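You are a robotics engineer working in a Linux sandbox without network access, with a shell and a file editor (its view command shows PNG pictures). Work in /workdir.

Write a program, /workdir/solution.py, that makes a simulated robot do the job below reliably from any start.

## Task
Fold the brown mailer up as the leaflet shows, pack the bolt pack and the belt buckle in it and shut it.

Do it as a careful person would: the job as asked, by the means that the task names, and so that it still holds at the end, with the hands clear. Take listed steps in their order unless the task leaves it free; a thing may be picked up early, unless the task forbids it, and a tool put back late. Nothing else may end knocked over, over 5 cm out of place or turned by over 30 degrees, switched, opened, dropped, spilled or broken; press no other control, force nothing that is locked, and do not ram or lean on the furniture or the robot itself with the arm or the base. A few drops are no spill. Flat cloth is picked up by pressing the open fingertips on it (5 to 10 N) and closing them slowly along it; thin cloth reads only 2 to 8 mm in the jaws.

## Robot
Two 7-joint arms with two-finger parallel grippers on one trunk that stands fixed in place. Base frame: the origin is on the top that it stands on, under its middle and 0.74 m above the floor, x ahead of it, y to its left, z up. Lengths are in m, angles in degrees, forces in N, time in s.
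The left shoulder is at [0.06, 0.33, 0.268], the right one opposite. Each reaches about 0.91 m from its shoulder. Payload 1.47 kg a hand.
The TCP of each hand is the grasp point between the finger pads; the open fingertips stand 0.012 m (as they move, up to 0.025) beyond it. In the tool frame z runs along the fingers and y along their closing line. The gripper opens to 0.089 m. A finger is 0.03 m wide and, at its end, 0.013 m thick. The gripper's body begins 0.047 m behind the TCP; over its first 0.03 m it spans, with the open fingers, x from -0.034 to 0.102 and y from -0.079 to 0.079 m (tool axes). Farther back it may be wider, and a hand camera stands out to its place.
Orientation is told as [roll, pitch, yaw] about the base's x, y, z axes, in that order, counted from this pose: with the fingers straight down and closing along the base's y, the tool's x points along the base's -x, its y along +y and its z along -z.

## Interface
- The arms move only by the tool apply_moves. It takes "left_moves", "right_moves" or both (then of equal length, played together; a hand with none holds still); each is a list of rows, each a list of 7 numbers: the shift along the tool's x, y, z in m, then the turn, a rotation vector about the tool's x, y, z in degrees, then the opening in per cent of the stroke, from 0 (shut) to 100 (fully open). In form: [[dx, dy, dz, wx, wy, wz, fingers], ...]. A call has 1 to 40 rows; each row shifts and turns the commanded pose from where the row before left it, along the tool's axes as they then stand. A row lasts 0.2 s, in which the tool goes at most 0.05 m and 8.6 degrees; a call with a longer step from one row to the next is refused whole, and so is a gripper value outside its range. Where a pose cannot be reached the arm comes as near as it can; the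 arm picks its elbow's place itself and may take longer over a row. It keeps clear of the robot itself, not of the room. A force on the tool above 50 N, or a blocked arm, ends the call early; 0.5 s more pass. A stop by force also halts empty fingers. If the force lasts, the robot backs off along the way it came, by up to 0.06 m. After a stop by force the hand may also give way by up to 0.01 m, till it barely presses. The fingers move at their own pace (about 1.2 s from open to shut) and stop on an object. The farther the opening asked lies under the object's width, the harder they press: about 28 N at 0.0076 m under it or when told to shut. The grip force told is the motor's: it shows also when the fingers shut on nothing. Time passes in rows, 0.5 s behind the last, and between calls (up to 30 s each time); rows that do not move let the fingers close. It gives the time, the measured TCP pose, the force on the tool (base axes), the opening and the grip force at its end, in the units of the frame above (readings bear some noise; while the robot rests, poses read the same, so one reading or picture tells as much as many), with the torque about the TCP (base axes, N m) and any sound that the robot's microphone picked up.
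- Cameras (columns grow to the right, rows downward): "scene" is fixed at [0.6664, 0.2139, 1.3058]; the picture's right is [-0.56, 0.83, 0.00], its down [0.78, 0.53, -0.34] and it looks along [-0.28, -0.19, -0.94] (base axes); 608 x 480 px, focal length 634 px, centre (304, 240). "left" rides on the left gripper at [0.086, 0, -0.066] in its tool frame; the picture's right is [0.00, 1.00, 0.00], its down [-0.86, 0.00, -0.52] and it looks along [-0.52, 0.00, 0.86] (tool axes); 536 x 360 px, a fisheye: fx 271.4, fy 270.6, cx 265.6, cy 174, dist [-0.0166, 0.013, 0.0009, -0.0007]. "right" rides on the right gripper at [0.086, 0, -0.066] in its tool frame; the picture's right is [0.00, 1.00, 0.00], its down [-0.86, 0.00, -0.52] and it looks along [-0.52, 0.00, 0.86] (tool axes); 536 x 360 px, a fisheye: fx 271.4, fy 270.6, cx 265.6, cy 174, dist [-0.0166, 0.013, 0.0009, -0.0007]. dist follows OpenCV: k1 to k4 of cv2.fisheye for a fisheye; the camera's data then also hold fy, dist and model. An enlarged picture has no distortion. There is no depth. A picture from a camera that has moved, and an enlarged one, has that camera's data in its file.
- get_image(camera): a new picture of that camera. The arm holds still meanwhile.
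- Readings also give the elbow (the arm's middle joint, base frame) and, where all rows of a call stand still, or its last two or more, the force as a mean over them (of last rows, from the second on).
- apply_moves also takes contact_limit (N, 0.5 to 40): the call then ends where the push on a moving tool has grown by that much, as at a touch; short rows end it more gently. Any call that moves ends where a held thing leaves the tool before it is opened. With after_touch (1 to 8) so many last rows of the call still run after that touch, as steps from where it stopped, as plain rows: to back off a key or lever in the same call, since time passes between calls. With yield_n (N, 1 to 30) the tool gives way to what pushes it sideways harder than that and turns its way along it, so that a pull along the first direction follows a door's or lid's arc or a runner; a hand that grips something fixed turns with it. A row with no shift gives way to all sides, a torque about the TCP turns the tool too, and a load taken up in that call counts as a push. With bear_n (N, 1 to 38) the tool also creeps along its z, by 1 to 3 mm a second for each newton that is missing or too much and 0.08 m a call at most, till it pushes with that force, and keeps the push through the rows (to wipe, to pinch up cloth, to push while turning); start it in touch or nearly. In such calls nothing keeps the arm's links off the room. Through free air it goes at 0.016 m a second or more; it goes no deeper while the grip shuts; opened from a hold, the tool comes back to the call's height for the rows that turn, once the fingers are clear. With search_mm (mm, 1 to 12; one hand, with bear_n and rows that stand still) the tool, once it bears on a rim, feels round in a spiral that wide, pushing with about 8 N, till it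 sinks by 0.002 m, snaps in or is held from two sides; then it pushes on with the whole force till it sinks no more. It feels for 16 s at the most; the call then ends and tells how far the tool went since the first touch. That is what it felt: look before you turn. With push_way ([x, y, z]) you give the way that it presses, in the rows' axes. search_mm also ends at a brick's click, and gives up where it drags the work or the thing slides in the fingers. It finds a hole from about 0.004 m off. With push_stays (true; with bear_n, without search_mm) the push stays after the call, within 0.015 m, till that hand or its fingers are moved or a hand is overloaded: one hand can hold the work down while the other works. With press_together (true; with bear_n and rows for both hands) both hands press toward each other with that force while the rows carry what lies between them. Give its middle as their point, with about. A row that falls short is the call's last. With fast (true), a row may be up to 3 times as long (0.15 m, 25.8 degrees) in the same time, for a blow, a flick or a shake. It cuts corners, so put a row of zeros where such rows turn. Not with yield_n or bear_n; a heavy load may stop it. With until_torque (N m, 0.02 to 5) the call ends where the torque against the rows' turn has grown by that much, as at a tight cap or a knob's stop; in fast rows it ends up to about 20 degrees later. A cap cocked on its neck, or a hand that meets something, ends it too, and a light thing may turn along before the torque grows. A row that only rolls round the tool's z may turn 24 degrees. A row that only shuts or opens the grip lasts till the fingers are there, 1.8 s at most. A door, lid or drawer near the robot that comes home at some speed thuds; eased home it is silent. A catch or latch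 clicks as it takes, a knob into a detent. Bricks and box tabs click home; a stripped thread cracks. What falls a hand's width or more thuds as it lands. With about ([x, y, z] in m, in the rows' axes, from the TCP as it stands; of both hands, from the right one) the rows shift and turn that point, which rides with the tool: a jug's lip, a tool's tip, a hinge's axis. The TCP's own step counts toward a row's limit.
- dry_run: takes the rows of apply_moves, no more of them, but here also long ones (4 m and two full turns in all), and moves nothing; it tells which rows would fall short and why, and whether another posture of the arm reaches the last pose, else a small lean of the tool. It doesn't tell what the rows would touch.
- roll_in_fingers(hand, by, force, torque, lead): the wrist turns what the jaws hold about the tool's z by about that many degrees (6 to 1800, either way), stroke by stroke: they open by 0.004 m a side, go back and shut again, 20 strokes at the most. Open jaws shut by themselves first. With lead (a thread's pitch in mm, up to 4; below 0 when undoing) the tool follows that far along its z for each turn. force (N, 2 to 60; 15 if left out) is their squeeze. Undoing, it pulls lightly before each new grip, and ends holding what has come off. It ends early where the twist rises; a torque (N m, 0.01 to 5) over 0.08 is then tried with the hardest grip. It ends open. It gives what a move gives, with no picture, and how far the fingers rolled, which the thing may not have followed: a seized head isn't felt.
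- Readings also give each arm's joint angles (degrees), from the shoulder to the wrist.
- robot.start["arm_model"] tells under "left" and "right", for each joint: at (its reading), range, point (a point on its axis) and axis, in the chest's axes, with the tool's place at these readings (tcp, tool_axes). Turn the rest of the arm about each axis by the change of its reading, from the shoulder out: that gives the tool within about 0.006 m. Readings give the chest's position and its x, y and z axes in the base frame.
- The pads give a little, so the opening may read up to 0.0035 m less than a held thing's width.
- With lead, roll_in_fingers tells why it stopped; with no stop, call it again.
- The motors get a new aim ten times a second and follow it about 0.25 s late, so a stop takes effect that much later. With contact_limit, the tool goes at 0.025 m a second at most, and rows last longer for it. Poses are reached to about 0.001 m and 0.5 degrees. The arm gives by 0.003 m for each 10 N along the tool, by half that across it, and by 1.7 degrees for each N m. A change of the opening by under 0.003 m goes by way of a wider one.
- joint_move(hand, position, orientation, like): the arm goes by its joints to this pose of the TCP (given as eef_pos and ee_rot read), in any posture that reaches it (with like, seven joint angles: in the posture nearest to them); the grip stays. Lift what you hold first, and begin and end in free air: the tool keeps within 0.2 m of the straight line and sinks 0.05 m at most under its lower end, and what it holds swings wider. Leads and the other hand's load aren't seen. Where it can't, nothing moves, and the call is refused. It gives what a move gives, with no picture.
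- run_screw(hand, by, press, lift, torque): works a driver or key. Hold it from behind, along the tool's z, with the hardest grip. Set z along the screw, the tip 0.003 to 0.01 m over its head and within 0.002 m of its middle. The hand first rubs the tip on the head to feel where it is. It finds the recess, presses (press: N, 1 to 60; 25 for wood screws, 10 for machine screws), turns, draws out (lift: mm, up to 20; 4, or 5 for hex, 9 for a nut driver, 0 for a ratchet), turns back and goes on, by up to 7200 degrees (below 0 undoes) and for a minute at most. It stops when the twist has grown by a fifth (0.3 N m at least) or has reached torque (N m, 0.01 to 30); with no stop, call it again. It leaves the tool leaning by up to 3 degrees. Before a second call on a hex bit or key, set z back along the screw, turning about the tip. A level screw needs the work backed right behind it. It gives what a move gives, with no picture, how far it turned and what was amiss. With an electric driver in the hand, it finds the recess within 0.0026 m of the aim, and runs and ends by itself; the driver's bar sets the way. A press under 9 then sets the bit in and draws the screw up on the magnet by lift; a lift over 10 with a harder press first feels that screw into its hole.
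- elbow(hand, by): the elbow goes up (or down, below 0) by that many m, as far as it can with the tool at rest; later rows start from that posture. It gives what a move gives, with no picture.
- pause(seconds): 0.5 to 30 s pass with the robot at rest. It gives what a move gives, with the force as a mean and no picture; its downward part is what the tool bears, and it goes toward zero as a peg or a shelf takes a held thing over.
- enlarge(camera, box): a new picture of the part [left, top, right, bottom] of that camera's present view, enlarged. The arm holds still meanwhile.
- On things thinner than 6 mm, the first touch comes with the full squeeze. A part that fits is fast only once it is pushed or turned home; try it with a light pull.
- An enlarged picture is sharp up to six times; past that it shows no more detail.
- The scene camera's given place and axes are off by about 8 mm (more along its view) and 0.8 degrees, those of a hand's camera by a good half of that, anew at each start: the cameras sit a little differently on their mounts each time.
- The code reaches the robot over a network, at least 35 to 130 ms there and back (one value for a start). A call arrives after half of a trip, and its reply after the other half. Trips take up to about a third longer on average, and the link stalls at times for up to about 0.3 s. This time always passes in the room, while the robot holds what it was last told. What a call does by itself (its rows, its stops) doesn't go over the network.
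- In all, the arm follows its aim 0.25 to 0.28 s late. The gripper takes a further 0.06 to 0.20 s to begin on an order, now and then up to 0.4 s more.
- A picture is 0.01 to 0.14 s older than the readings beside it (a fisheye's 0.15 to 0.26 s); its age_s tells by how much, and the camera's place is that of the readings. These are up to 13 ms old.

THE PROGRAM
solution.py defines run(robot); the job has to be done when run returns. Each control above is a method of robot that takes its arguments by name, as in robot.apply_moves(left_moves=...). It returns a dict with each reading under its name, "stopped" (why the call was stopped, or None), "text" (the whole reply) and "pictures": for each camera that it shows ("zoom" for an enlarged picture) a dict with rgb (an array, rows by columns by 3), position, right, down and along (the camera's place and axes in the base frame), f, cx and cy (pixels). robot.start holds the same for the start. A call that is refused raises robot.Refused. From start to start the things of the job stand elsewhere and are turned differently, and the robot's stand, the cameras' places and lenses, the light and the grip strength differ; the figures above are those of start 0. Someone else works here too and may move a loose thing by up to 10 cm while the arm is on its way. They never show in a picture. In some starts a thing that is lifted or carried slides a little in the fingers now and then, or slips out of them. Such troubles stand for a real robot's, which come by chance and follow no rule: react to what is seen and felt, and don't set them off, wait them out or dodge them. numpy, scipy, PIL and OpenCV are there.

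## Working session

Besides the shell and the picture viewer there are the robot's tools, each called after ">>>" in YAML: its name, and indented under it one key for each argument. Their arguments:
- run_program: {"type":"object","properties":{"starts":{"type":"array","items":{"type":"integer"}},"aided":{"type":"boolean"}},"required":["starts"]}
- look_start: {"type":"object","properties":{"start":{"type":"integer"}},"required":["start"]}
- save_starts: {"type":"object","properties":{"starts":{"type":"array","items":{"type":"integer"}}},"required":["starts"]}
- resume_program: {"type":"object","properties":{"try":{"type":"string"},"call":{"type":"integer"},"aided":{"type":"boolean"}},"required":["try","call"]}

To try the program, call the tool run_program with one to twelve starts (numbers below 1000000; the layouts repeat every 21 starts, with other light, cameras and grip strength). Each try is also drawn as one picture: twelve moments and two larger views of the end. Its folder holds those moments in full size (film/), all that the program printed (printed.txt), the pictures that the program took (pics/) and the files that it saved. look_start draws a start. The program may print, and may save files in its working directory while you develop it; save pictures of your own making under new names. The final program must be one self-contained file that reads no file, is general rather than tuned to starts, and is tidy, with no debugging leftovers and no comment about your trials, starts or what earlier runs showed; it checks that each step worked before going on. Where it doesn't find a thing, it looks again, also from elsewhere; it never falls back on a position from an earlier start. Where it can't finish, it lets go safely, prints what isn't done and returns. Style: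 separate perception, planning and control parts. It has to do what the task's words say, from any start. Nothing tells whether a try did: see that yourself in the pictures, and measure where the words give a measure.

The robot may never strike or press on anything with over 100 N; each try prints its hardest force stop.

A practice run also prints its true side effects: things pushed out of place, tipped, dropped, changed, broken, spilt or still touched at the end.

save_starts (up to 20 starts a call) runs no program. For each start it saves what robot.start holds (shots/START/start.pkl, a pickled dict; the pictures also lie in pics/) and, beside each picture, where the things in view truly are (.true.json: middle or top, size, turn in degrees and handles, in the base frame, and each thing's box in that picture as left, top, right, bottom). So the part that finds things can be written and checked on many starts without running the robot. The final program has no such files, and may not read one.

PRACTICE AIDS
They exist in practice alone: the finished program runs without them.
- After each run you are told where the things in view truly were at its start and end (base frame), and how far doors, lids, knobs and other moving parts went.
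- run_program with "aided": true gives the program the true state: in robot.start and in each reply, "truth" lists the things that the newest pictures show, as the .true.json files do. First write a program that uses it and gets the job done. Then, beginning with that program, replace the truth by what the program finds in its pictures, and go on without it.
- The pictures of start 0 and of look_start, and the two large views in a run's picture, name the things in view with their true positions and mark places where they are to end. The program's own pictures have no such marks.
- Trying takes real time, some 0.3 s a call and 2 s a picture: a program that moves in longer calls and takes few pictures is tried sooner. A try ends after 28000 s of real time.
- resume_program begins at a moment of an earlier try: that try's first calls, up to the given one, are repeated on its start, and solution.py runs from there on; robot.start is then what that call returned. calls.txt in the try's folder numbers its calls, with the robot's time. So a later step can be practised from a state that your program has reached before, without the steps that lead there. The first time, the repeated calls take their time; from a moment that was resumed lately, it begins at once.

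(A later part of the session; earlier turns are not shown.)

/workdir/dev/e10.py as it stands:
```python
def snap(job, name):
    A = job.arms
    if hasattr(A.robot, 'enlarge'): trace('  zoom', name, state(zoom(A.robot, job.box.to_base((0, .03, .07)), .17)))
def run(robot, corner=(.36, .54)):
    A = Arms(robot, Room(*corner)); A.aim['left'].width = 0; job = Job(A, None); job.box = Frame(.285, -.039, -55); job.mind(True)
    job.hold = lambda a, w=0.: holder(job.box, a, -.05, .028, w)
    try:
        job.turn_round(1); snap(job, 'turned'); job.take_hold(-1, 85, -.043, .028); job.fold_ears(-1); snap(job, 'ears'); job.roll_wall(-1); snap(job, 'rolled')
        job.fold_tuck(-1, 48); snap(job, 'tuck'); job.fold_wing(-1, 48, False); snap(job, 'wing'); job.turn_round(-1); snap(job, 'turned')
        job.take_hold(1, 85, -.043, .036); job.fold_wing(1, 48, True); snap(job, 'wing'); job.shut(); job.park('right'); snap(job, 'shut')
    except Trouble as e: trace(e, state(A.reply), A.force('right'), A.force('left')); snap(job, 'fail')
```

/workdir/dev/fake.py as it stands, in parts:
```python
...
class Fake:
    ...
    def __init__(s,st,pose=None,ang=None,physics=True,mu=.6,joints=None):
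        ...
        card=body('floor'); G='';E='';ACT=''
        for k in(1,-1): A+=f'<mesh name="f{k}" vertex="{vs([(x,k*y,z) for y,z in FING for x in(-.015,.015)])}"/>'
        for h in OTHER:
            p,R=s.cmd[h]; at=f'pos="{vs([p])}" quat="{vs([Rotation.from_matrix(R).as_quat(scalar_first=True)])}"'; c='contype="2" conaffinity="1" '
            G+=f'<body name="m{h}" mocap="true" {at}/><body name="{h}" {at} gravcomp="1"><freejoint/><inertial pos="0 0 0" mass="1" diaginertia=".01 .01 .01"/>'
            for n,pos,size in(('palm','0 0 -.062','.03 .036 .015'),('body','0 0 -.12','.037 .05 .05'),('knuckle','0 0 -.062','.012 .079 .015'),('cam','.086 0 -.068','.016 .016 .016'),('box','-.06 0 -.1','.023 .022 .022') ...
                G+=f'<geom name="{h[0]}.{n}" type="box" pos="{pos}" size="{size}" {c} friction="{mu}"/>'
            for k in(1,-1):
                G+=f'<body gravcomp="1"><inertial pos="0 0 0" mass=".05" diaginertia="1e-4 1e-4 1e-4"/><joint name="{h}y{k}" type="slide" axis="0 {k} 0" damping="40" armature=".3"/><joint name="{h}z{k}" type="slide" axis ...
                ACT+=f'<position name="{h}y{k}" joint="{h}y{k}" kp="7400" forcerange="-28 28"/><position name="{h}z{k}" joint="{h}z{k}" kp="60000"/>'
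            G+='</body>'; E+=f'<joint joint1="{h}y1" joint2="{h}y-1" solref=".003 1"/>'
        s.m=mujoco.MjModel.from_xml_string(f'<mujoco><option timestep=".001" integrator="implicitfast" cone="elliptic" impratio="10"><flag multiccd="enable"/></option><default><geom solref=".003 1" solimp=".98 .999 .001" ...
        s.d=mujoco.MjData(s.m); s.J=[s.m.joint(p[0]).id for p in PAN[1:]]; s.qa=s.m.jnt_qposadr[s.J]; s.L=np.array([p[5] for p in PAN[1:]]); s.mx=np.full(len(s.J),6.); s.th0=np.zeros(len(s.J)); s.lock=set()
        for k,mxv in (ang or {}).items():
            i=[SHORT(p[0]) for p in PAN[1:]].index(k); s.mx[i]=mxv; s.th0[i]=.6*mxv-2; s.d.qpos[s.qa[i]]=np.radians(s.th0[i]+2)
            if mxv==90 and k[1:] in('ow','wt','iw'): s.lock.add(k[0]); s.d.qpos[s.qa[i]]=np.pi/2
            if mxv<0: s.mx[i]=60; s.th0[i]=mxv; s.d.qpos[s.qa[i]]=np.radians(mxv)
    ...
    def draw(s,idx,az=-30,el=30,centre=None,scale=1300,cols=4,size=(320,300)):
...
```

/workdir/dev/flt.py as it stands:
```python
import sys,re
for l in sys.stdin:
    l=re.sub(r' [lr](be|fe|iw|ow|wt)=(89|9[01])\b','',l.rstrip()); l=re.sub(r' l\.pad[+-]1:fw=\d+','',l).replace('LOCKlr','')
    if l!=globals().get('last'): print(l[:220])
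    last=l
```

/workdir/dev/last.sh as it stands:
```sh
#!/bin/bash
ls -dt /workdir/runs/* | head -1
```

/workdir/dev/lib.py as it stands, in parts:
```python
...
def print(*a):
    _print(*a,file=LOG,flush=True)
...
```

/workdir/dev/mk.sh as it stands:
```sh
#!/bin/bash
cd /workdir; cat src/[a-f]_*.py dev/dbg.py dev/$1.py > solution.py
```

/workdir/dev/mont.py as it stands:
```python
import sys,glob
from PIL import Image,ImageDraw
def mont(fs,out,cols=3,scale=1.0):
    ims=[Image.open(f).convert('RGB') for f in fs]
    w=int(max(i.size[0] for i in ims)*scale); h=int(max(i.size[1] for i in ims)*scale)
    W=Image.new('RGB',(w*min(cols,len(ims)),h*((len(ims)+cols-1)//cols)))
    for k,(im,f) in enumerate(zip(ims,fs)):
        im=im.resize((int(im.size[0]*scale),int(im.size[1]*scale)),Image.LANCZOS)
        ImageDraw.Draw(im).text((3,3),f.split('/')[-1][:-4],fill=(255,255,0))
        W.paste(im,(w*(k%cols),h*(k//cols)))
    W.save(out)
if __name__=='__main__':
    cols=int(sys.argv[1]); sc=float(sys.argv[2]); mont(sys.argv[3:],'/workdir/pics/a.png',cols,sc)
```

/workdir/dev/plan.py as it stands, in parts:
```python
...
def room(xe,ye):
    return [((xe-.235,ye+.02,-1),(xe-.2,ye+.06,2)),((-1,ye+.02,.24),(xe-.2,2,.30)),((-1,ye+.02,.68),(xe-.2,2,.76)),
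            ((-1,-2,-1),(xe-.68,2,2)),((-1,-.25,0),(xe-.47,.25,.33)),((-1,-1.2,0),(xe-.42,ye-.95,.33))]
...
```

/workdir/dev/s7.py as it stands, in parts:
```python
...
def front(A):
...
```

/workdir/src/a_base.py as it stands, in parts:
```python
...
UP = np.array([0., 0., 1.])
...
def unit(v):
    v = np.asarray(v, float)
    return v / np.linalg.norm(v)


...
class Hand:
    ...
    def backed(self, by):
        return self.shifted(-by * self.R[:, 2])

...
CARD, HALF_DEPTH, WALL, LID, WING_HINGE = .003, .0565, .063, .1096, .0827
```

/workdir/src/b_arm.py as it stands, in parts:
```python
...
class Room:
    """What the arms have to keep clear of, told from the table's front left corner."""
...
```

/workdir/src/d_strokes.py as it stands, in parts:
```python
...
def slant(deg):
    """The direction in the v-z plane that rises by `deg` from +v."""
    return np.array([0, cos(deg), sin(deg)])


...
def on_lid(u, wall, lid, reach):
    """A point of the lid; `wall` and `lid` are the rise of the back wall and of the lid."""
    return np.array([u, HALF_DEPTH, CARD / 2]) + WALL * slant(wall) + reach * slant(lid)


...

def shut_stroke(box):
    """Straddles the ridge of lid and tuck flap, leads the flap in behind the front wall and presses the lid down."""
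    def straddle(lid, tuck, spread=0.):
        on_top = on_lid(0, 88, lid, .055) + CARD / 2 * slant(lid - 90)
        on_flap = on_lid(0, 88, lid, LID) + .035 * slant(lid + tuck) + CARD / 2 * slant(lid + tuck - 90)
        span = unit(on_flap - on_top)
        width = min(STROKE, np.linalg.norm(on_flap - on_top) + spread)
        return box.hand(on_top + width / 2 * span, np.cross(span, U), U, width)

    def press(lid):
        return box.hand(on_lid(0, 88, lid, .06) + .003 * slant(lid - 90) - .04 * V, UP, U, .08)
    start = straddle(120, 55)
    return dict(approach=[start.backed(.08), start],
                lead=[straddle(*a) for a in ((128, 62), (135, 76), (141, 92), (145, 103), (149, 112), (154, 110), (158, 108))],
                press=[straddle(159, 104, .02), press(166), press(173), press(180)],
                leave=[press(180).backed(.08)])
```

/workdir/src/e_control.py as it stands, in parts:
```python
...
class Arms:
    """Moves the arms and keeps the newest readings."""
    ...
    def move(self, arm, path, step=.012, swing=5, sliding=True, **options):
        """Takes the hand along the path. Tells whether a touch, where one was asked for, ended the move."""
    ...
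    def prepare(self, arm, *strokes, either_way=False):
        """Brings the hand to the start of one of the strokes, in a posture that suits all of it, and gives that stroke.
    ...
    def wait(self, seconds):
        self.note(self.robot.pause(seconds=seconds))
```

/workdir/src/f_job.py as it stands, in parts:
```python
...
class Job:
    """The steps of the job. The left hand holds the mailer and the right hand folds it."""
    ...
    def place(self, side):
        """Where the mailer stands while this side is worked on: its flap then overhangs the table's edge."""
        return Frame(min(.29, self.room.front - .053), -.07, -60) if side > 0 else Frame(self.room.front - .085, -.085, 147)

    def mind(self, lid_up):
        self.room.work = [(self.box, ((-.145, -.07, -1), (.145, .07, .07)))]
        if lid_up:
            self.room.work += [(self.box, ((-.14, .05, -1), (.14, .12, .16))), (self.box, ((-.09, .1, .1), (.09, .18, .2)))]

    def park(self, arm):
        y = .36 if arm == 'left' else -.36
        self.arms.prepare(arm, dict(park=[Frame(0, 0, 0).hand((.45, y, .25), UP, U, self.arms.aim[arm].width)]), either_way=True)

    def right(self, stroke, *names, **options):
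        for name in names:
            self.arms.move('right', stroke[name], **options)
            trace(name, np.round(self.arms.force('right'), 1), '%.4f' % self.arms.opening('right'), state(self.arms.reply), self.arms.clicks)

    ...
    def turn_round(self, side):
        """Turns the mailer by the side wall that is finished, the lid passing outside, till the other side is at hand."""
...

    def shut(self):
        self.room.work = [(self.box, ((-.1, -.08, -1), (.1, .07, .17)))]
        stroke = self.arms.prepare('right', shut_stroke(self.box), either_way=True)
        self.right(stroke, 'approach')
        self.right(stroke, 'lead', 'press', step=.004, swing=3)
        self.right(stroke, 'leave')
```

```bash
cd /workdir; python dev/flt.py < runs/037_start14/log.txt | sed 's/, 0.002\]//' | cut -c1-190; python dev/mont.py 4 0.5 runs/037_start14/pics/*.png; ls runs/037_start14/pics | head -20
```

```text
prepare left [-57. -25.  44. 126.  18.  73. -20.] 0.040 3
prepare right [ 11. -20.  27. 150.  12.  49.  -6.] 0.032 2
approach [-0.3 -0.8  0.6] 0.0299 t258 M[0.282, -0.041 y-55 t0 bw=84 fw=90 lbe=-12 l=-39 rlw=1 rwt=88 0
carry [0.9 0.5 0.6] 0.0095 t265 M[0.277, -0.082 y147 t0 bw=84 fw=90 lbe=-12 l=-39 riw=92 rlw=1 rwt=88 0
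leave [ 0.   0.8 -0.3] 0.0293 t268 M[0.277, -0.082 y147 t0 bw=84 fw=90 l=-39 riw=93 rlw=1 rwt=87 0
prepare right [-82. -42.  59. 124.  36.  83. 144.] 0.040 1
  zoom turned t0 M[0.277, -0.082 y147 t0 lbe=-12 l=-39
prepare left [-56.  44. 112. 159. -78.  45. -95.] 0.040 2
prepare right [ -37.   79.   75.   83.  -25.   94. -109.] 0.040 1
approach [1.2 1.4 0.5] 0.0001 t291 M[0.275, -0.085, 0.003] y147 t1 bw=84 fw=89 lbe=-12 riw=93 rwt=87 0
fold [ 0.1 -0.2  0. ] 0.0001 t295 M[0.275, -0.085, 0.003] y147 t1 bw=84 fw=89 lbe=-12 lfe=155 riw=93 rwt=87 0
leave [-0.6 -0.9 -1.4] 0.0001 t308 M[0.275, -0.085, 0.003] y147 t1 bw=84 fw=89 lbe=-12 lfe=92 riw=93 rwt=87 0
prepare right [ -66.   87.   75.  102.  -34.  101. -148.] 0.022 1
approach [ 0.1  0.7 -0.8] 0.0001 t312 M[0.275, -0.085, 0.003] y147 t1 bw=84 fw=89 lbe=-12 riw=93 rwt=87 0
fold [ 2.   0.1 -0.2] 0.0001 t317 M[0.272, -0.086, 0.003] y146 t1 bw=84 fw=89 lbe=148 lfe=92 riw=93 rwt=87 0
leave [-0.9 -0.5 -0.4] 0.0001 t331 M[0.275, -0.085, 0.003] y147 t1 bw=84 fw=89 lfe=92 riw=93 rwt=87 0
  zoom ears t0 M[0.275, -0.085, 0.003] y147 t1 bw=84 fw=89 lfe=92 riw=93 rwt=87
prepare right [-45.  62.  64.  88. -17.  93. -34.] 0.027 1
approach [ 0.2  0.3 -0.9] 0.0001 t338 M[0.275, -0.085, 0.003] y147 t1 bw=84 fw=89 lfe=92 liw=1 low=3 lwt=1 riw=93 rwt=87 0
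lift [ 0.1 -0.1 -1.2] 0.0343 t342 M[0.274, -0.085, 0.003] y147 t1 fw=89 lfe=92 liw=5 low=86 lwt=6 riw=93 rwt=87 0
bend [ 1.5 -1.6  2.9] 0.0343 t344 M[0.274, -0.085, 0.003] y147 t1 fw=89 lfe=92 liw=11 lwt=76 riw=93 rwt=87 0
crease [-1.5 -3.5 18.6] 0.0192 t347 M[0.274, -0.085 y147 t0 fw=90 lbe=92 lfe=92 liw=14 low=86 lwt=88 riw=93 rwt=87 0
roll [-1.5  0.8  1.3] 0.0345 t354 M[0.275, -0.085 y147 t0 bw=86 fw=89 liw=56 lwt=98 riw=93 rwt=87 0
squeeze [-0.7 -0.9 -5.7] 0.0096 t356 M[0.274, -0.087, 0.006] y147 t1 bw=86 fw=90 liw=110 lwt=70 riw=93 rwt=87 0
draw [-3.8 -4.4 18.5] 0.0096 t358 M[0.275, -0.084 y148 t0 bw=86 fw=90 liw=107 lwt=74 riw=93 rwt=87 0
release [ 0.7 -0.6 -0.2] 0.0305 t361 M[0.275, -0.085 y147 t0 fw=90 liw=101 lwt=78 riw=93 rwt=87 0
press [-9.7 -9.6 36.7] 0.0000 t364 M[0.277, -0.084 y148 t0 fw=90 liw=85 lwt=95 riw=93 rwt=87 2
leave [ 0.1 -0.3 -0.1] 0.0000 t365 M[0.275, -0.085 y147 t0 fw=90 liw=85 lwt=95 riw=93 rwt=87 2
  zoom rolled t0 M[0.275, -0.085 y147 t0 fw=90 liw=85 lwt=95 riw=93 rwt=87
prepare right [ -88.   88.   84.  115.  -12.  111. -143.] 0.040 2
approach [-0.5 -0.2 -0.3] 0.0802 t374 M[0.275, -0.085 y147 t0 bw=86 fw=90 liw=85 l=-39 riw=93 rwt=86 2
fold [-0.9  1.7  1.8] 0.0035 t380 M[0.275, -0.085 y147 t0 bw=85 fw=89 llw=-2 lwt=94 l=-38 riw=93 rwt=86 tf=110 2
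ease [-1.3  0.2 -0.2] 0.0028 t386 M[0.275, -0.085 y147 t0 bw=85 fw=89 liw=86 llw=-2 l=-38 riw=93 rwt=86 tf=65 2
leave [-0.8  0.7 -0.3] 0.0300 t389 M[0.275, -0.085 y147 t0 bw=85 fw=89 liw=86 llw=-2 lwt=94 riw=93 rwt=86 2
  zoom tuck t0 M[0.275, -0.085 y147 t0 bw=85 fw=89 liw=86 llw=-2 lwt=94 riw=93 rwt=86
prepare right [ -64.   95.   75.   90.  -13.  118. -149.] 0.037 2
approach [-0.1  1.1  0.3] 0.0603 t395 M[0.275, -0.085 y147 t0 bw=85 fw=89 llw=-1 lwt=94 l=-38 riw=93 rwt=86 2
fold [0.  0.1 0.4] 0.0026 t399 M[0.275, -0.085 y147 t0 bw=85 fw=89 llw=79 lwt=94 l=-37 riw=93 rwt=86 tf=62 2
ease [ 0.9  1.1 -0.5] 0.0026 t401 M[0.275, -0.085 y147 t0 bw=85 fw=89 llw=45 lwt=94 l=-37 riw=93 rwt=86 tf=62 2
leave [ 0.7  0.9 -0.3] 0.0296 t403 M[0.275, -0.085 y147 t0 bw=85 fw=89 liw=86 llw=38 lwt=94 riw=93 rwt=86 2
prepare right [ -68.   95.   73.   95.  -15.  117. -150.] 0.035 1
approach [ 0.6 -1.3  0.7] 0.0518 t408 M[0.275, -0.085 y147 t0 bw=85 fw=89 llw=38 lwt=94 riw=93 rwt=86 2
sweep [ 2.1 -1.1  1.2] 0.0518 t411 M[0.274, -0.085 y147 t1 bw=85 fw=89 llw=134 lwt=94 l=-38 riw=93 rwt=86 tf=62 2
squeeze [-0.2 -1.6  0.2] 0.0079 t413 M[0.275, -0.085, 0.003] y147 t0 bw=85 fw=89 llw=172 lwt=94 l=-37 riw=93 rwt=86 tf=62 2
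leave [-0.3 -0.4  0.4] 0.0403 t426 M[0.275, -0.085 y147 t0 bw=86 fw=89 liw=86 llw=103 lwt=94 riw=93 rwt=86 2
  zoom wing t0 M[0.275, -0.085 y147 t0 bw=86 fw=89 liw=86 llw=103 lwt=94 riw=93 rwt=86
prepare left [-57. -25.  44. 126.  18.  73. -20.] 0.040 2
prepare right [-28. -29.  61. 145.  32.  55. -47.] 0.040 2
approach [ 0.4 -0.2 -0.2] 0.0301 t441 M[0.277, -0.082 y147 t0 bw=86 fw=89 liw=86 llw=103 lwt=94 l=-40 riw=93 rwt=86 2
carry [ 0.2  0.  -0.4] 0.0098 t448 M[0.287, -0.071 y-60 t0 bw=86 fw=89 liw=87 llw=103 lwt=94 l=-40 riw=93 rwt=86 2
leave [-0.3  0.1  0.1] 0.0293 t451 M[0.287, -0.072 y-60 t0 bw=86 fw=89 liw=87 llw=103 lwt=93 l=-40 riw=93 rwt=86 tf=62 2
prepare right [ -90.   64.  120.  121.  -52.   99. -139.] 0.040 2
  zoom turned t0 M[0.287, -0.072 y-60 t0 riw=93 rlw=1 rwt=86 tf=62
prepare left [ -40.   39.  111.  154.  -75.   46. -114.] 0.040 3
prepare right [ -24.   53.   17.   93.   47.  106. -103.] 0.035 2
approach [0.9 0.3 0.1] 0.0595 t475 M[0.29, -0.07 y-60 t1 bw=86 fw=89 liw=87 lwt=93 l=-40 rlw=1 rwt=86 2
fold [ 0.9 -0.3  1.9] 0.0032 t479 M[0.289, -0.07 y-60 t1 bw=85 fw=89 liw=87 lwt=93 l=-36 rlw=79 rwt=86 tf=62 2
ease [-0.1  0.   0.5] 0.0032 t481 M[0.29, -0.07 y-60 t1 bw=85 fw=89 liw=87 lwt=93 l=-37 rlw=45 rwt=86 2
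leave [-0.2  0.4 -0.1] 0.0299 t483 M[0.29, -0.07 y-60 t1 bw=85 fw=89 liw=87 lwt=93 riw=93 rlw=38 rwt=86 2
prepare right [-55.  81.  62.  95.  10.  84. -76.] 0.028 2
approach [-0.6  0.3  0.7] 0.0519 t492 M[0.29, -0.07 y-60 t1 bw=85 fw=89 liw=87 lwt=93 l=-37 rlw=38 rwt=86 2
sweep [ 0.8 -1.6  1.3] 0.0519 t495 M[0.29, -0.069 y-59 t1 bw=85 fw=89 liw=87 lwt=93 l=-39 rlw=134 rwt=86 tf=62 2
squeeze [1.  0.2 0.5] 0.0077 t497 M[0.289, -0.071, 0.003] y-60 t1 bw=85 fw=89 liw=87 lwt=93 l=-37 rlw=172 rwt=86 tf=62 2
prepare left [-57. -25.  44. 126.  18.  73. -20.] 0.040 3
lower [ 0.4 -0.2  5.3] 0.0077 t509 M[0.29, -0.069 y-61 t0 bw=86 fw=88 llw=103 lwt=92 l=61 riw=93 rlw=172 rwt=86 tf=61 2
leave [-0.3 -0.3  0. ] 0.0405 t524 M[0.289, -0.067 y-62 t0 bw=86 fw=88 llw=103 l=30 riw=93 rlw=104 rwt=86 tf=61 2
  zoom wing t0 M[0.289, -0.067 y-62 t0 bw=86 fw=88 llw=103 l=30 riw=93 rlw=104 rwt=86 tf=61
prepare right [-12.  43.  72.  93. -19. 107. -52.] 0.025 2
approach [0.4 0.3 0.9] 0.0808 t533 M[0.288, -0.067 y-62 t0 bw=86 fw=88 liw=87 llw=103 lwt=92 l=35 riw=93 rlw=103 rwt=86 tf=61 2
lead [-0.3 -1.   0.8] 0.0592 t538 M[0.302, -0.06, 0.001] y-60 t0 bw=87 fw=88 liw=87 llw=103 lwt=92 l=74 riw=93 rlw=103 rwt=86 tf=77 2
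press [0.6 0.4 5.8] 0.0806 t542 M[0.297, -0.063 y-60 t0 fw=88 liw=87 llw=103 lwt=92 l=85 riw=93 rlw=103 rwt=86 tf=51 2
leave [-0.6 -0.2 -0.3] 0.0796 t544 M[0.292, -0.067 y-60 t0 fw=88 liw=87 llw=103 lwt=92 l=46 riw=93 rlw=103 rwt=86 tf=54 2
prepare right [-115.   34.  123.  126.  -29.   77.   21.] 0.040 1
  zoom shut t0 M[0.292, -0.067 y-60 t0 l=46 riw=93 rlw=103 rwt=86 tf=54
180_scene.json
180_scene.png
181_zoom.json
181_zoom.png
202_zoom.json
202_zoom.png
218_zoom.json
218_zoom.png
228_zoom.json
228_zoom.png
244_zoom.json
244_zoom.png
258_zoom.json
258_zoom.png
288_zoom.json
288_zoom.png
298_zoom.json
298_zoom.png
```

View /workdir/pics/a.png

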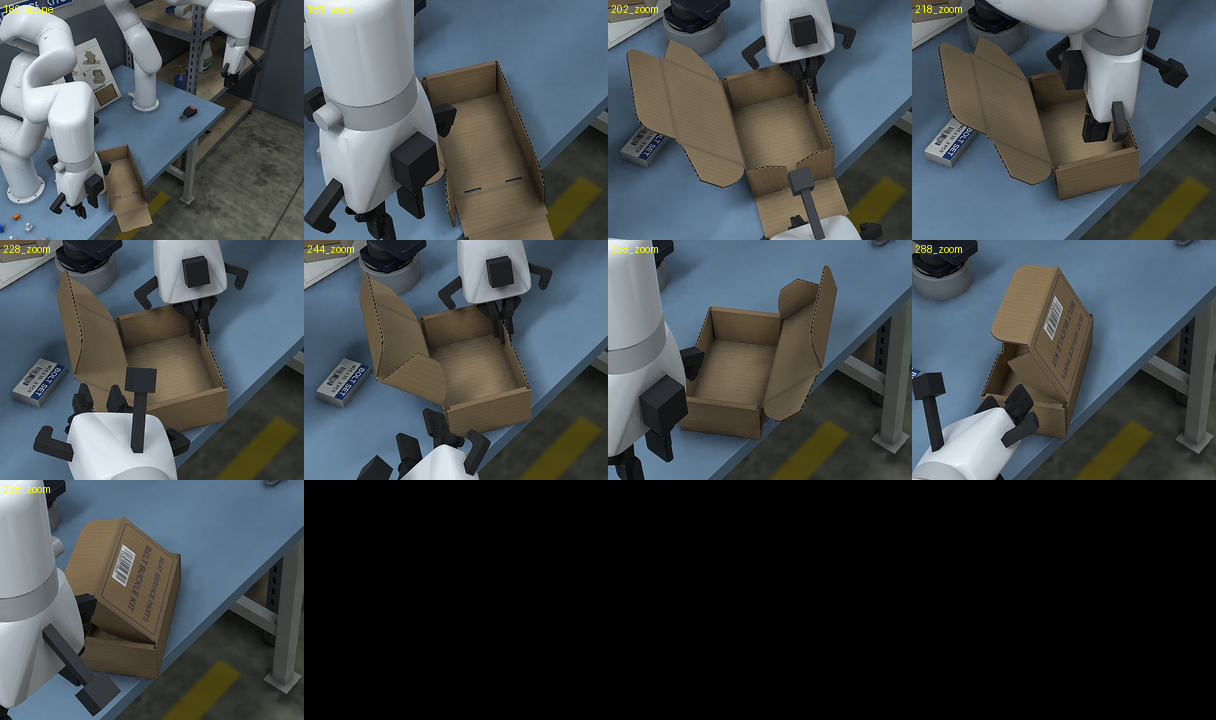

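```bash
cd /workdir; export OMP_NUM_THREADS=1 OPENBLAS_NUM_THREADS=1
grep -n "" runs/037_start14/calls.txt | sed -n '225,250p' | tr '\n' ';'; sed -i 's/friction="{mu+.2}"/friction="{mu}"/; s/friction="1.3" condim/friction=".69" condim/' dev/fake.py; python - <<'EOF'
p='/workdir/src/d_strokes.py'; s=open(p).read()
a=s.index('def shut_stroke')
s=s[:a]+'''def backstop_stroke(box):
    """Sets the open fingertips behind the back wall."""
    stop = box.hand((-.02, HALF_DEPTH + .006, .03), slant(18), -UP, .07)
    return dict(approach=[stop.backed(.06), stop], leave=[stop.backed(.08)])


def shut_stroke(box):
    """Straddles the ridge of lid and tuck flap, leads the flap in behind the front wall and presses the lid down."""
    def straddle(lid, tuck, lean, width):
        on_flap = on_lid(0, 88, lid, LID) + .038 * slant(lid + tuck) + CARD / 2 * slant(lid + tuck - 90)
        return box.hand(on_flap + width / 2 * slant(lean), slant(90 + lean), U, width)

    def press(lid):
        return box.hand(on_lid(0, 88, lid, .065) + .002 * slant(lid - 90) - .04 * V, UP, U, .08)
    start = straddle(116, 52, -20, .085)
    return dict(approach=[start.backed(.06), start],
                lead=[straddle(*a) for a in ((125, 62, -20, .085), (133, 76, -15, .085), (139, 92, -10, .08), (144, 104, -3, .074),
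                                             (149, 113, 3, .066), (154, 111, 5, .06), (158, 109, 7, .055))],
                press=[press(160), press(166), press(173), press(181)],
                leave=[press(181).backed(.08)])
'''
open(p,'w').write(s)
p='/workdir/src/f_job.py'; s=open(p).read()
a=s.index('    def shut')
s=s[:a]+'''    def shut(self):
        self.room.work = [(self.box, ((-.1, -.08, -1), (.1, .07, .17)))]
        stop = self.arms.prepare('left', backstop_stroke(self.box), either_way=True)
        self.arms.move('left', stop['approach'])
        stroke = self.arms.prepare('right', shut_stroke(self.box), either_way=True)
        self.right(stroke, 'approach')
        for hand in stroke['lead'] + stroke['press']:
            self.right(dict(x=[hand]), 'x', step=.004, swing=3)
        self.right(stroke, 'leave')
        self.arms.move('left', stop['leave'])
'''
open(p,'w').write(s)
EOF
cat > dev/t11.py <<'EOF'
exec(open('/workdir/dev/off.py').read()); exec(open('/workdir/dev/fake.py').read()); exec(open('/workdir/dev/e10.py').read())
trace=lambda *a:print('  >>',*a[:4]) if a[0]=='prepare' or isinstance(a[0],Trouble) else None
J={'left':[-57,-25,44,126,18,73,-20],'right':[-82,-42,59,124,36,83,144]}
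ang={'fw':148,'bw':145,'l':59,**{s+p:90 for s in 'lr' for p in('ow','wt','iw')},**{s+p:91 for s in 'lr' for p in('fe','be')},'tf':105,'llw':172,'rlw':172}
F=Fake(14,pose=(.29,-.07,-60),ang=ang,mu=.6,joints=J); A=Arms(F,Room(.36,.54)); job=Job(A,None); job.box=job.place(1); job.mind(True)
try: job.shut()
except Trouble as e: print(e)
n=len(F.film); F.draw([n-14,n-11,n-9,n-8,n-7,n-6,n-4,n-1],scale=1100,az=-70,el=12,centre=(.31,-.06,.1))
EOF
python dev/t11.py 2>&1 | python dev/flt.py | tail -22
```

```text
225:225 483.3 s apply_moves;226:226 485.9 s joint_move;227:227 488.8 s joint_move;228:228 490.0 s apply_moves;229:229 491.8 s apply_moves;230:230 494.8 s apply_moves;231:231 496.9 s apply_moves;232:232 499.5 s apply_moves;233:233 501.6 s joint_move;234:234 502.8 s joint_move;235:235 504.5 s joint_move;236:236 509.3 s apply_moves;237:237 519.9 s pause;238:238 523.7 s apply_moves;239:239 523.8 s enlarge;240:240 527.0 s joint_move;241:241 528.9 s joint_move;242:242 530.2 s apply_moves;243:243 532.6 s apply_moves;244:244 538.3 s apply_moves;245:245 541.7 s apply_moves;246:246 543.6 s apply_moves;247:247 546.5 s joint_move;248:248 546.5 s enlarge;  >> prepare left [-5. 56. 32. 92. 27. 87. 41.] 0.040
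t3 M[0.29, -0.07, 0.002] y-60 t0 bw=88 fw=88 llw=101 l=35 rlw=101 tf=61 |  
t5 M[0.29, -0.07, 0.002] y-60 t0 bw=90 fw=88 llw=101 l=35 rlw=101 tf=61 |  
  >> prepare right [-51. -23.  85. 115.  22.  89.  85.] 0.023
t7 M[0.29, -0.07, 0.002] y-60 t0 bw=90 fw=88 llw=101 l=35 rlw=101 tf=61 |  
t8 M[0.29, -0.07, 0.002] y-60 t0 bw=90 fw=88 llw=101 l=35 rlw=101 tf=61 |  
t10 M[0.29, -0.07, 0.002] y-60 t0 bw=90 fw=88 llw=101 l=35 rlw=101 tf=62 |  
t12 M[0.29, -0.07, 0.002] y-60 t0 bw=90 fw=88 llw=101 l=44 rlw=101 tf=76 | r.pad+1:tf=1 
t13 M[0.29, -0.07, 0.002] y-60 t0 bw=90 fw=88 llw=101 l=50 rlw=101 tf=93 | l.f+1:bw=0 r.pad+1:tf=1 
t14 M[0.29, -0.07, 0.002] y-60 t0 bw=90 fw=88 llw=101 l=55 rlw=101 tf=105 | l.f+1:bw=0 l.pad+1:bw=0 r.pad+1:tf=2 
t15 M[0.29, -0.07, 0.002] y-60 t0 bw=90 fw=88 llw=101 l=61 rlw=101 tf=114 | l.f+1:bw=1 l.pad+1:bw=0 r.pad+1:tf=2 r.pad-1:l=0 
t16 M[0.29, -0.07, 0.002] y-60 t0 bw=92 fw=88 llw=101 l=64 rlw=101 tf=118 | l.f+1:bw=1 l.pad+1:bw=0 r.pad+1:tf=6 r.pad-1:l=9 
t17 M[0.289, -0.071, 0.002] y-60 t0 bw=92 fw=88 llw=100 l=68 rlw=100 tf=118 | r.pad-1:l=18 r.pad+1:tf=20 r.f-1:l=0 
t19 M[0.279, -0.076, 0.002] y-60 t0 bw=92 fw=83 llw=101 l=60 rlw=101 tf=75 | r.pad-1:l=19 r.pad+1:tf=15 
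t20 M[0.279, -0.077, 0.002] y-60 t0 bw=92 fw=86 llw=101 l=68 rlw=101 tf=66 | r.pad-1:l=1 r.pad+1:tf=0 
t21 M[0.279, -0.076, 0.002] y-60 t0 bw=92 fw=86 llw=101 l=77 rlw=101 tf=66 | r.pad-1:l=3 
t22 M[0.28, -0.076, 0.002] y-60 t0 bw=92 fw=92 llw=101 l=86 rlw=101 tf=61 | r.pad-1:l=4 r.f-1:l=3 
t24 M[0.277, -0.078, 0.002] y-60 t0 bw=90 fw=88 llw=101 l=44 rlw=101 tf=66 | r.f-1:l=1 r.pad-1:l=3 r.pad+1:tf=1 
t26 M[0.277, -0.078, 0.002] y-60 t0 bw=90 fw=88 llw=101 l=44 rlw=101 tf=66 |  
```

View /workdir/pics/a.png

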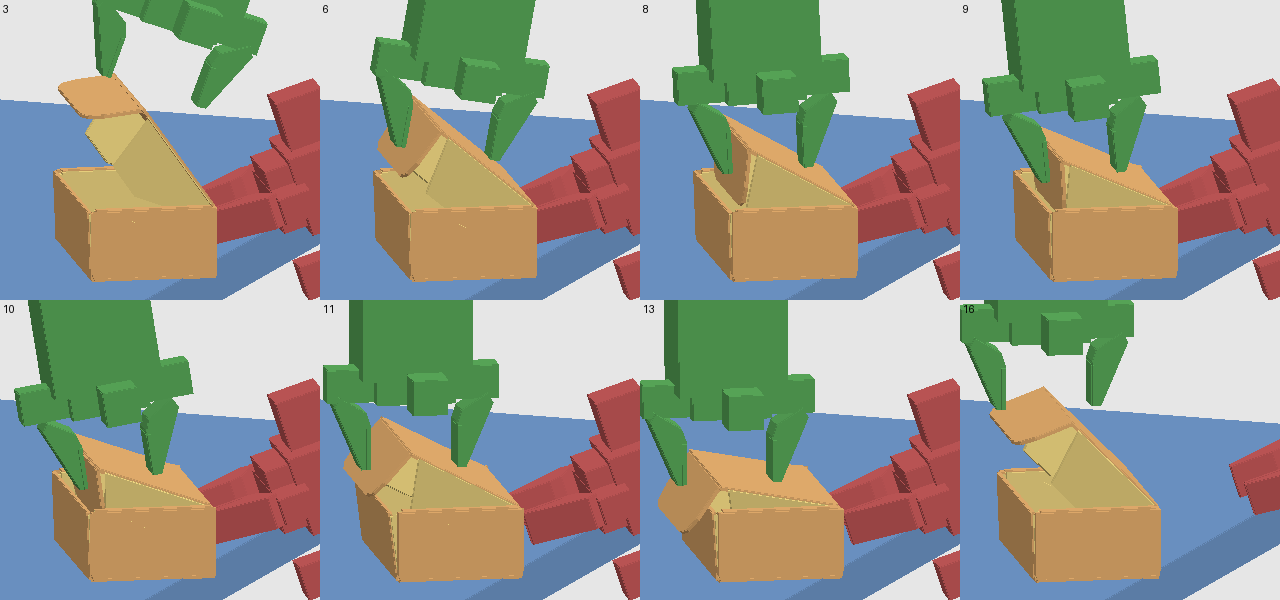

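```bash
cd /workdir; export OMP_NUM_THREADS=1 OPENBLAS_NUM_THREADS=1; python - <<'EOF'
p='/workdir/src/d_strokes.py'; s=open(p).read()
a=s.index('def shut_stroke')
s=s[:a]+'''def shut_stroke(box):
    """Straddles the ridge of lid and tuck flap, leads the flap in behind the front wall and presses the lid down."""
    def spanning(lid, clear, front, width):
        rear = on_lid(0, 89, lid, .05) + (CARD / 2 + clear) * slant(lid - 90)
        across = unit(front - rear)
        return box.hand((front - width / 2 * across) if front[2] > .07 else (rear + width / 2 * across), np.cross(across, U), U, width)

    def straddle(lid, tuck, clear, width):
        on_flap = on_lid(0, 89, lid, LID) + .036 * slant(lid + tuck) + CARD / 2 * slant(lid + tuck - 90)
        return spanning(lid, clear, on_flap, width)

    def press(lid):
        return spanning(lid, 0, np.array([0, -.06, .07]), .066)
    start = straddle(116, 52, .02, .085)
    return dict(approach=[start.backed(.06), start],
                lead=[straddle(*a) for a in ((125, 62, .02, .085), (133, 76, .014, .085), (139, 92, .008, .078),
                                             (144, 104, .004, .07), (149, 112, 0, .062), (154, 110, 0, .062), (158, 107, 0, .062))],
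                press=[press(164), press(173), press(182)],
                leave=[press(182).backed(.08)])
'''
open(p,'w').write(s)
EOF
python dev/t11.py 2>&1 | python dev/flt.py | tail -13; sed -i 's/Frame(.285, -.039, -55); job.mind(True)/Frame(.289, -.068, -61); job.mind(True)/' dev/e10.py; python - <<'EOF'
s=open('/workdir/dev/e10.py').read(); a=s.index('        job.turn_round(1)'); b=s.index('    except')
open('/workdir/dev/e11.py','w').write(s[:a].replace("A.aim['left'].width = 0; ","")+"        job.shut(); job.park('right'); snap(job, 'shut'); A.wait(20); snap(job, 'shut')\n"+s[b:])
EOF
dev/mk.sh e11
```

```text
t9 M[0.29, -0.07, 0.002] y-60 t0 bw=90 fw=88 llw=101 l=35 rlw=101 tf=61 |  
t11 M[0.29, -0.07, 0.002] y-60 t0 bw=90 fw=88 llw=101 l=35 rlw=101 tf=62 |  
t12 M[0.29, -0.07, 0.002] y-60 t0 bw=90 fw=88 llw=101 l=43 rlw=101 tf=76 | r.pad+1:tf=1 
t13 M[0.29, -0.07, 0.002] y-60 t0 bw=90 fw=88 llw=101 l=50 rlw=101 tf=91 | l.f+1:bw=0 r.pad+1:tf=1 
t14 M[0.29, -0.07, 0.002] y-60 t0 bw=90 fw=88 llw=101 l=55 rlw=101 tf=103 | l.f+1:bw=0 l.pad+1:bw=0 r.pad+1:tf=2 
t15 M[0.29, -0.07, 0.002] y-60 t0 bw=90 fw=88 llw=101 l=60 rlw=101 tf=112 | l.f+1:bw=1 l.pad+1:bw=0 r.pad+1:tf=2 
t16 M[0.292, -0.069, 0.002] y-60 t0 bw=92 fw=88 llw=101 l=63 rlw=101 tf=111 | l.f+1:bw=1 l.pad+1:bw=1 r.pad+1:tf=2 
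t17 M[0.292, -0.069, 0.002] y-60 t0 bw=92 fw=88 llw=101 l=67 rlw=101 tf=108 | l.f+1:bw=1 l.pad+1:bw=0 r.pad+1:tf=2 
t18 M[0.291, -0.069, 0.002] y-60 t0 bw=92 fw=83 llw=101 l=70 rlw=101 tf=99 | l.f+1:bw=1 l.pad+1:bw=0 r.pad+1:tf=2 r.pad-1:l=4 
t19 M[0.291, -0.07, 0.002] y-60 t0 bw=92 fw=83 llw=101 l=80 rlw=101 tf=96 | l.f+1:bw=0 r.pad-1:l=4 
t20 M[0.291, -0.07, 0.002] y-60 t0 bw=92 fw=83 llw=101 l=90 rlw=101 tf=89 | l.f+1:bw=0 r.pad-1:l=3 r.f-1:l=5 
t22 M[0.291, -0.07, 0.002] y-60 t0 bw=92 fw=83 llw=101 l=85 rlw=101 tf=93 | r.f-1:l=2 
t24 M[0.291, -0.07, 0.002] y-60 t0 bw=92 fw=83 llw=101 l=85 rlw=101 tf=93 |  
```

>>> resume_program:
  try: "037_start14"
  call: 239
  aided: true

```text
start 14: the program ran to its end; ended at 573 s after 25 calls; force stops 0; side effects: none; picture: runs/038_start14/film.png
truly, at the start (base frame, m): brown mailer middle [0.216, 0.062, 0.002], turned 71.0 degrees; bolt pack middle [0.129, -0.211, 0.009], turned -74.0 degrees; brown mailer inside top [0.213, 0.063, 0.003], turned 71.0 degrees; belt buckle middle [0.263, 0.376, 0.011], turned 87.0 degrees; brown mailer front wall middle [0.299, 0.033, 0.002], turned to 0.0 degrees (shut 90.0, open 0.0); brown mailer left front ear middle [0.261, -0.075, 0.002], turned to -0.0 degrees (shut 90.0, open 0.0); brown mailer right front ear middle [0.336, 0.142, 0.002], turned to -0.0 degrees (shut 90.0, open 0.0); brown mailer left outer wall middle [0.175, -0.056, 0.002], turned to -0.0 degrees (shut 90.0, open 0.0); brown mailer left wall top middle [0.164, -0.089, 0.002], turned to 0.0 degrees (shut 90.0, open 0.0); brown mailer left inner wall middle [0.153, -0.122, 0.002], turned to 0.0 degrees (shut 90.0, open 0.0); brown mailer right outer wall middle [0.257,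 0.18, 0.002], turned to -0.0 degrees (shut 90.0, open 0.0); brown mailer right inner wall middle [0.28, 0.245, 0.002], turned to 0.0 degrees (shut 90.0, open 0.0); brown mailer right wall top middle [0.269, 0.213, 0.002], turned to 0.0 degrees (shut 90.0, open 0.0); brown mailer back wall middle [0.133, 0.091, 0.002], turned to -0.0 degrees (shut 90.0, open 0.0); brown mailer left back ear middle [0.097, -0.018, 0.002], turned to 0.0 degrees (shut 90.0, open 0.0); brown mailer right back ear middle [0.172, 0.199, 0.002], turned to 0.0 degrees (shut 90.0, open 0.0)
truly, at the end (base frame, m): brown mailer middle [0.287, -0.069, 0.002], turned -61.0 degrees; bolt pack middle [0.129, -0.211, 0.009], turned -74.0 degrees; brown mailer inside top [0.29, -0.067, 0.003], turned -61.0 degrees; belt buckle middle [0.263, 0.376, 0.011], turned 87.0 degrees; brown mailer back wall middle [0.338, -0.041, 0.033], turned to 87.1 degrees (shut 90.0, open 0.0); brown mailer left back ear middle [0.272, 0.026, 0.033], turned to 89.5 degrees (shut 90.0, open 0.0); brown mailer lid middle [0.291, -0.066, 0.062], turned to 95.3 degrees (shut 90.0, open 0.0); brown mailer left lid wing middle [0.254, 0.001, 0.04], turned to 102.8 degrees (shut 90.0, open 0.0); brown mailer right back ear middle [0.359, -0.132, 0.033], turned to 89.5 degrees (shut 90.0, open 0.0); brown mailer left wall top middle [0.243, 0.01, 0.065], turned to 89.0 degrees (shut 90.0, open 0.0); brown mailer left inner wall middle [0.245, 0.007, 0.034], turned to 90.4 degrees (shut 90.0, open 0.0); brown mailer left outer wall middle [0.241, 0.013, 0.033], turned to 89.5 degrees (shut 90.0, open 0.0); brown mailer right lid wing middle [0.329, -0.133, 0.04], turned to 103.3 degrees (shut 90.0, open 0.0); brown mailer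 right inner wall middle [0.329, -0.144, 0.034], turned to 92.9 degrees (shut 90.0, open 0.0); brown mailer right wall top middle [0.331, -0.148, 0.065], turned to 86.4 degrees (shut 90.0, open 0.0); brown mailer right outer wall middle [0.332, -0.151, 0.033], turned to 89.5 degrees (shut 90.0, open 0.0)
truly, parts that move: brown mailer front wall turns from 90 (shut) to 0 (open) degrees: 0 at the start, 0 to 89.6 on the way, 87.1 at the end; brown mailer left front ear turns from 90 (shut) to 0 (open) degrees: -0 at the start, -0 to 153.8 on the way, 89.5 at the end; brown mailer right front ear turns from 90 (shut) to 0 (open) degrees: -0 at the start, -0 to -0 on the way, -0 at the end; brown mailer left outer wall turns from 90 (shut) to 0 (open) degrees: -0 at the start, -0 to 90.4 on the way, 89.5 at the end; brown mailer left wall top turns from 90 (shut) to 0 (open) degrees: 0 at the start, 0 to 97.1 on the way, 89 at the end; brown mailer left inner wall turns from 90 (shut) to 0 (open) degrees: 0 at the start, 0 to 109.6 on the way, 90.4 at the end; brown mailer right outer wall turns from 90 (shut) to 0 (open) degrees: -0 at the start, -0 to 89.8 on the way, 89.5 at the end; brown mailer right inner wall turns from 90 (shut) to 0 (open) degrees: 0 at the start, 0 to 92.9 on the way, 92.9 at the end
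```

```bash
cd /workdir; D=$(dev/last.sh); python dev/flt.py < $D/log.txt | sed 's/, 0.002\]//' | cut -c1-190; python dev/mont.py 3 0.7 $D/pics/*zoom.png
```

```text
prepare left [-5. 57. 31. 91. 27. 88. 41.] 0.040 1
prepare right [-17.  34.  73. 102. -15.  98. -56.] 0.028 2
approach [ 0.4  0.8 -0.5] 0.0853 t532 M[0.287, -0.07 y-61 t0 bw=87 llw=103 l=30 riw=93 rlw=103 rwt=86 tf=61 0
x [-0.2 -0.5  1. ] 0.0859 t534 M[0.287, -0.069 y-61 t0 bw=87 fw=87 llw=103 l=36 rlw=103 rwt=86 tf=65 0
x [-0.5 -0.7  0.7] 0.0859 t535 M[0.287, -0.07 y-61 t0 bw=87 fw=87 llw=103 l=44 rlw=103 rwt=86 tf=76 0
x [ 0.8 -1.   1.5] 0.0780 t536 M[0.288, -0.069 y-61 t0 bw=87 fw=87 llw=103 l=50 rlw=103 rwt=86 tf=91 0
x [-2.4 -0.3  1.8] 0.0705 t538 M[0.288, -0.069 y-61 t0 bw=87 fw=87 llw=103 l=55 riw=93 rlw=103 rwt=86 tf=101 0
x [-1.5 -2.3  2.8] 0.0631 t540 M[0.288, -0.069 y-61 t0 bw=87 fw=87 llw=103 l=59 riw=93 rlw=103 rwt=86 tf=108 0
x [-0.7  0.8  1.1] 0.0631 t541 M[0.287, -0.069 y-61 t0 bw=87 fw=87 llw=103 l=64 riw=93 rlw=103 rwt=86 tf=108 0
x [0.6 0.1 2.8] 0.0637 t542 M[0.287, -0.07 y-61 t0 bw=87 fw=87 llw=103 l=67 riw=93 rlw=103 rwt=86 tf=107 0
x [ 0.4 -0.4  5.7] 0.0659 t544 M[0.288, -0.069 y-61 t0 bw=87 fw=87 llw=103 l=73 riw=93 rlw=103 rwt=86 tf=97 0
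x [-0.2 -2.   3.1] 0.0655 t545 M[0.287, -0.07 y-61 t0 bw=87 fw=87 llw=103 l=85 riw=93 rlw=103 rwt=86 tf=92 0
x [-0.2  0.   4.5] 0.0655 t546 M[0.287, -0.069 y-61 t0 bw=87 fw=87 llw=103 l=95 riw=93 rlw=103 rwt=86 tf=84 0
leave [-0.1  0.4  0.3] 0.0655 t548 M[0.287, -0.069 y-61 t0 bw=87 llw=103 l=95 riw=93 rlw=103 tf=84 0
prepare right [-119.   31.  126.  126.  -26.   76.   18.] 0.040 1
  zoom shut t0 M[0.287, -0.069 y-61 t0 bw=87 llw=103 l=95 riw=93 rlw=103 rwt=86
```

View /workdir/pics/a.png

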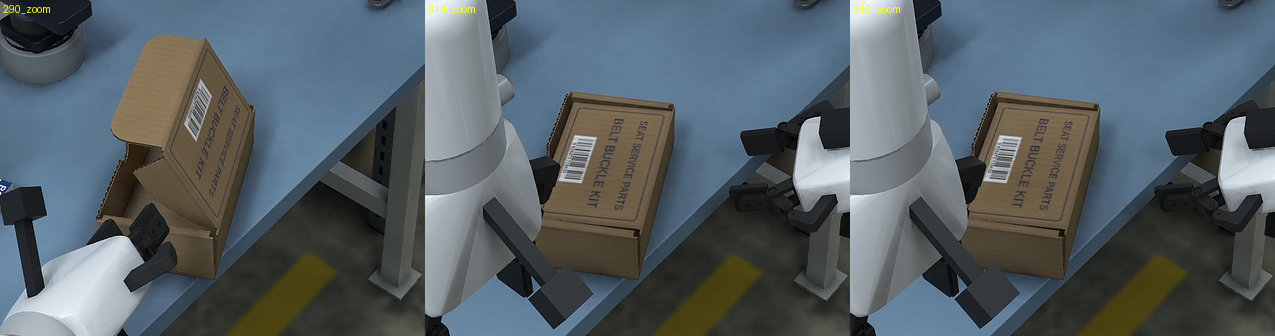

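```bash
cd /workdir
sed -i 's/press(182)/press(179)/g' src/d_strokes.py; python dev/mont.py 4 0.62 $(for s in 0 1 2 3 5 8 9 10 12 13 16 19; do echo shots/$s/pics/000_scene.png; done); cat shots/0/pics/000_left.json | head -c 900; python -c "
import pickle
r=pickle.load(open('shots/0/start.pkl','rb')); print(r.keys()); print({k:(v if k!='rgb' else v.shape) for k,v in r['pictures']['left'].items()})"; cat runs/038_start14/pics/290_zoom.json
```

```text
{"position": [0.3204, 0.2228, 0.3461], "right": [-0.0007, 1.0, -0.0006], "down": [0.8569, 0.0009, 0.5154], "along": [0.5154, -0.0001, -0.8569], "f": 271.4, "cx": 265.6, "cy": 174.0, "fy": 270.6, "dist": [-0.0166, 0.013, 0.0009, -0.0007], "model": "fisheye", "age_s": 0.156}dict_keys(['stopped', 'text', 't', 'left_eef_pos', 'left_ee_rot', 'left_ft_force', 'left_wrist_torque', 'left_gripper_width', 'left_grasp_force', 'left_joint angles', 'left_elbow', 'right_eef_pos', 'right_ee_rot', 'right_ft_force', 'right_wrist_torque', 'right_gripper_width', 'right_grasp_force', 'right_joint angles', 'right_elbow', 'chest position', 'chest axes', 'pictures', 'arm_model'])
{'position': array([0.3204, 0.2228, 0.3461]), 'right': array([-7.e-04,  1.e+00, -6.e-04]), 'down': array([0.8569, 0.0009, 0.5154]), 'along': array([ 5.154e-01, -1.000e-04, -8.569e-01]), 'f': 271.4, 'cx': 265.6, 'cy': 174.0, 'fy': 270.6, 'dist': array([-0.0166,  0.013 ,  0.0009, -0.0007]), 'model': 'fisheye', 'age_s': 0.156, 'rgb': (360, 536, 3)}
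{"position": [0.855, -0.6324, 0.9115], "right": [0.782, 0.6233, 0.0], "down": [0.3904, -0.4899, -0.7795], "along": [-0.4858, 0.6096, -0.6264], "f": 1623.1, "cx": 392.6, "cy": 9.8, "age_s": 0.062}
```

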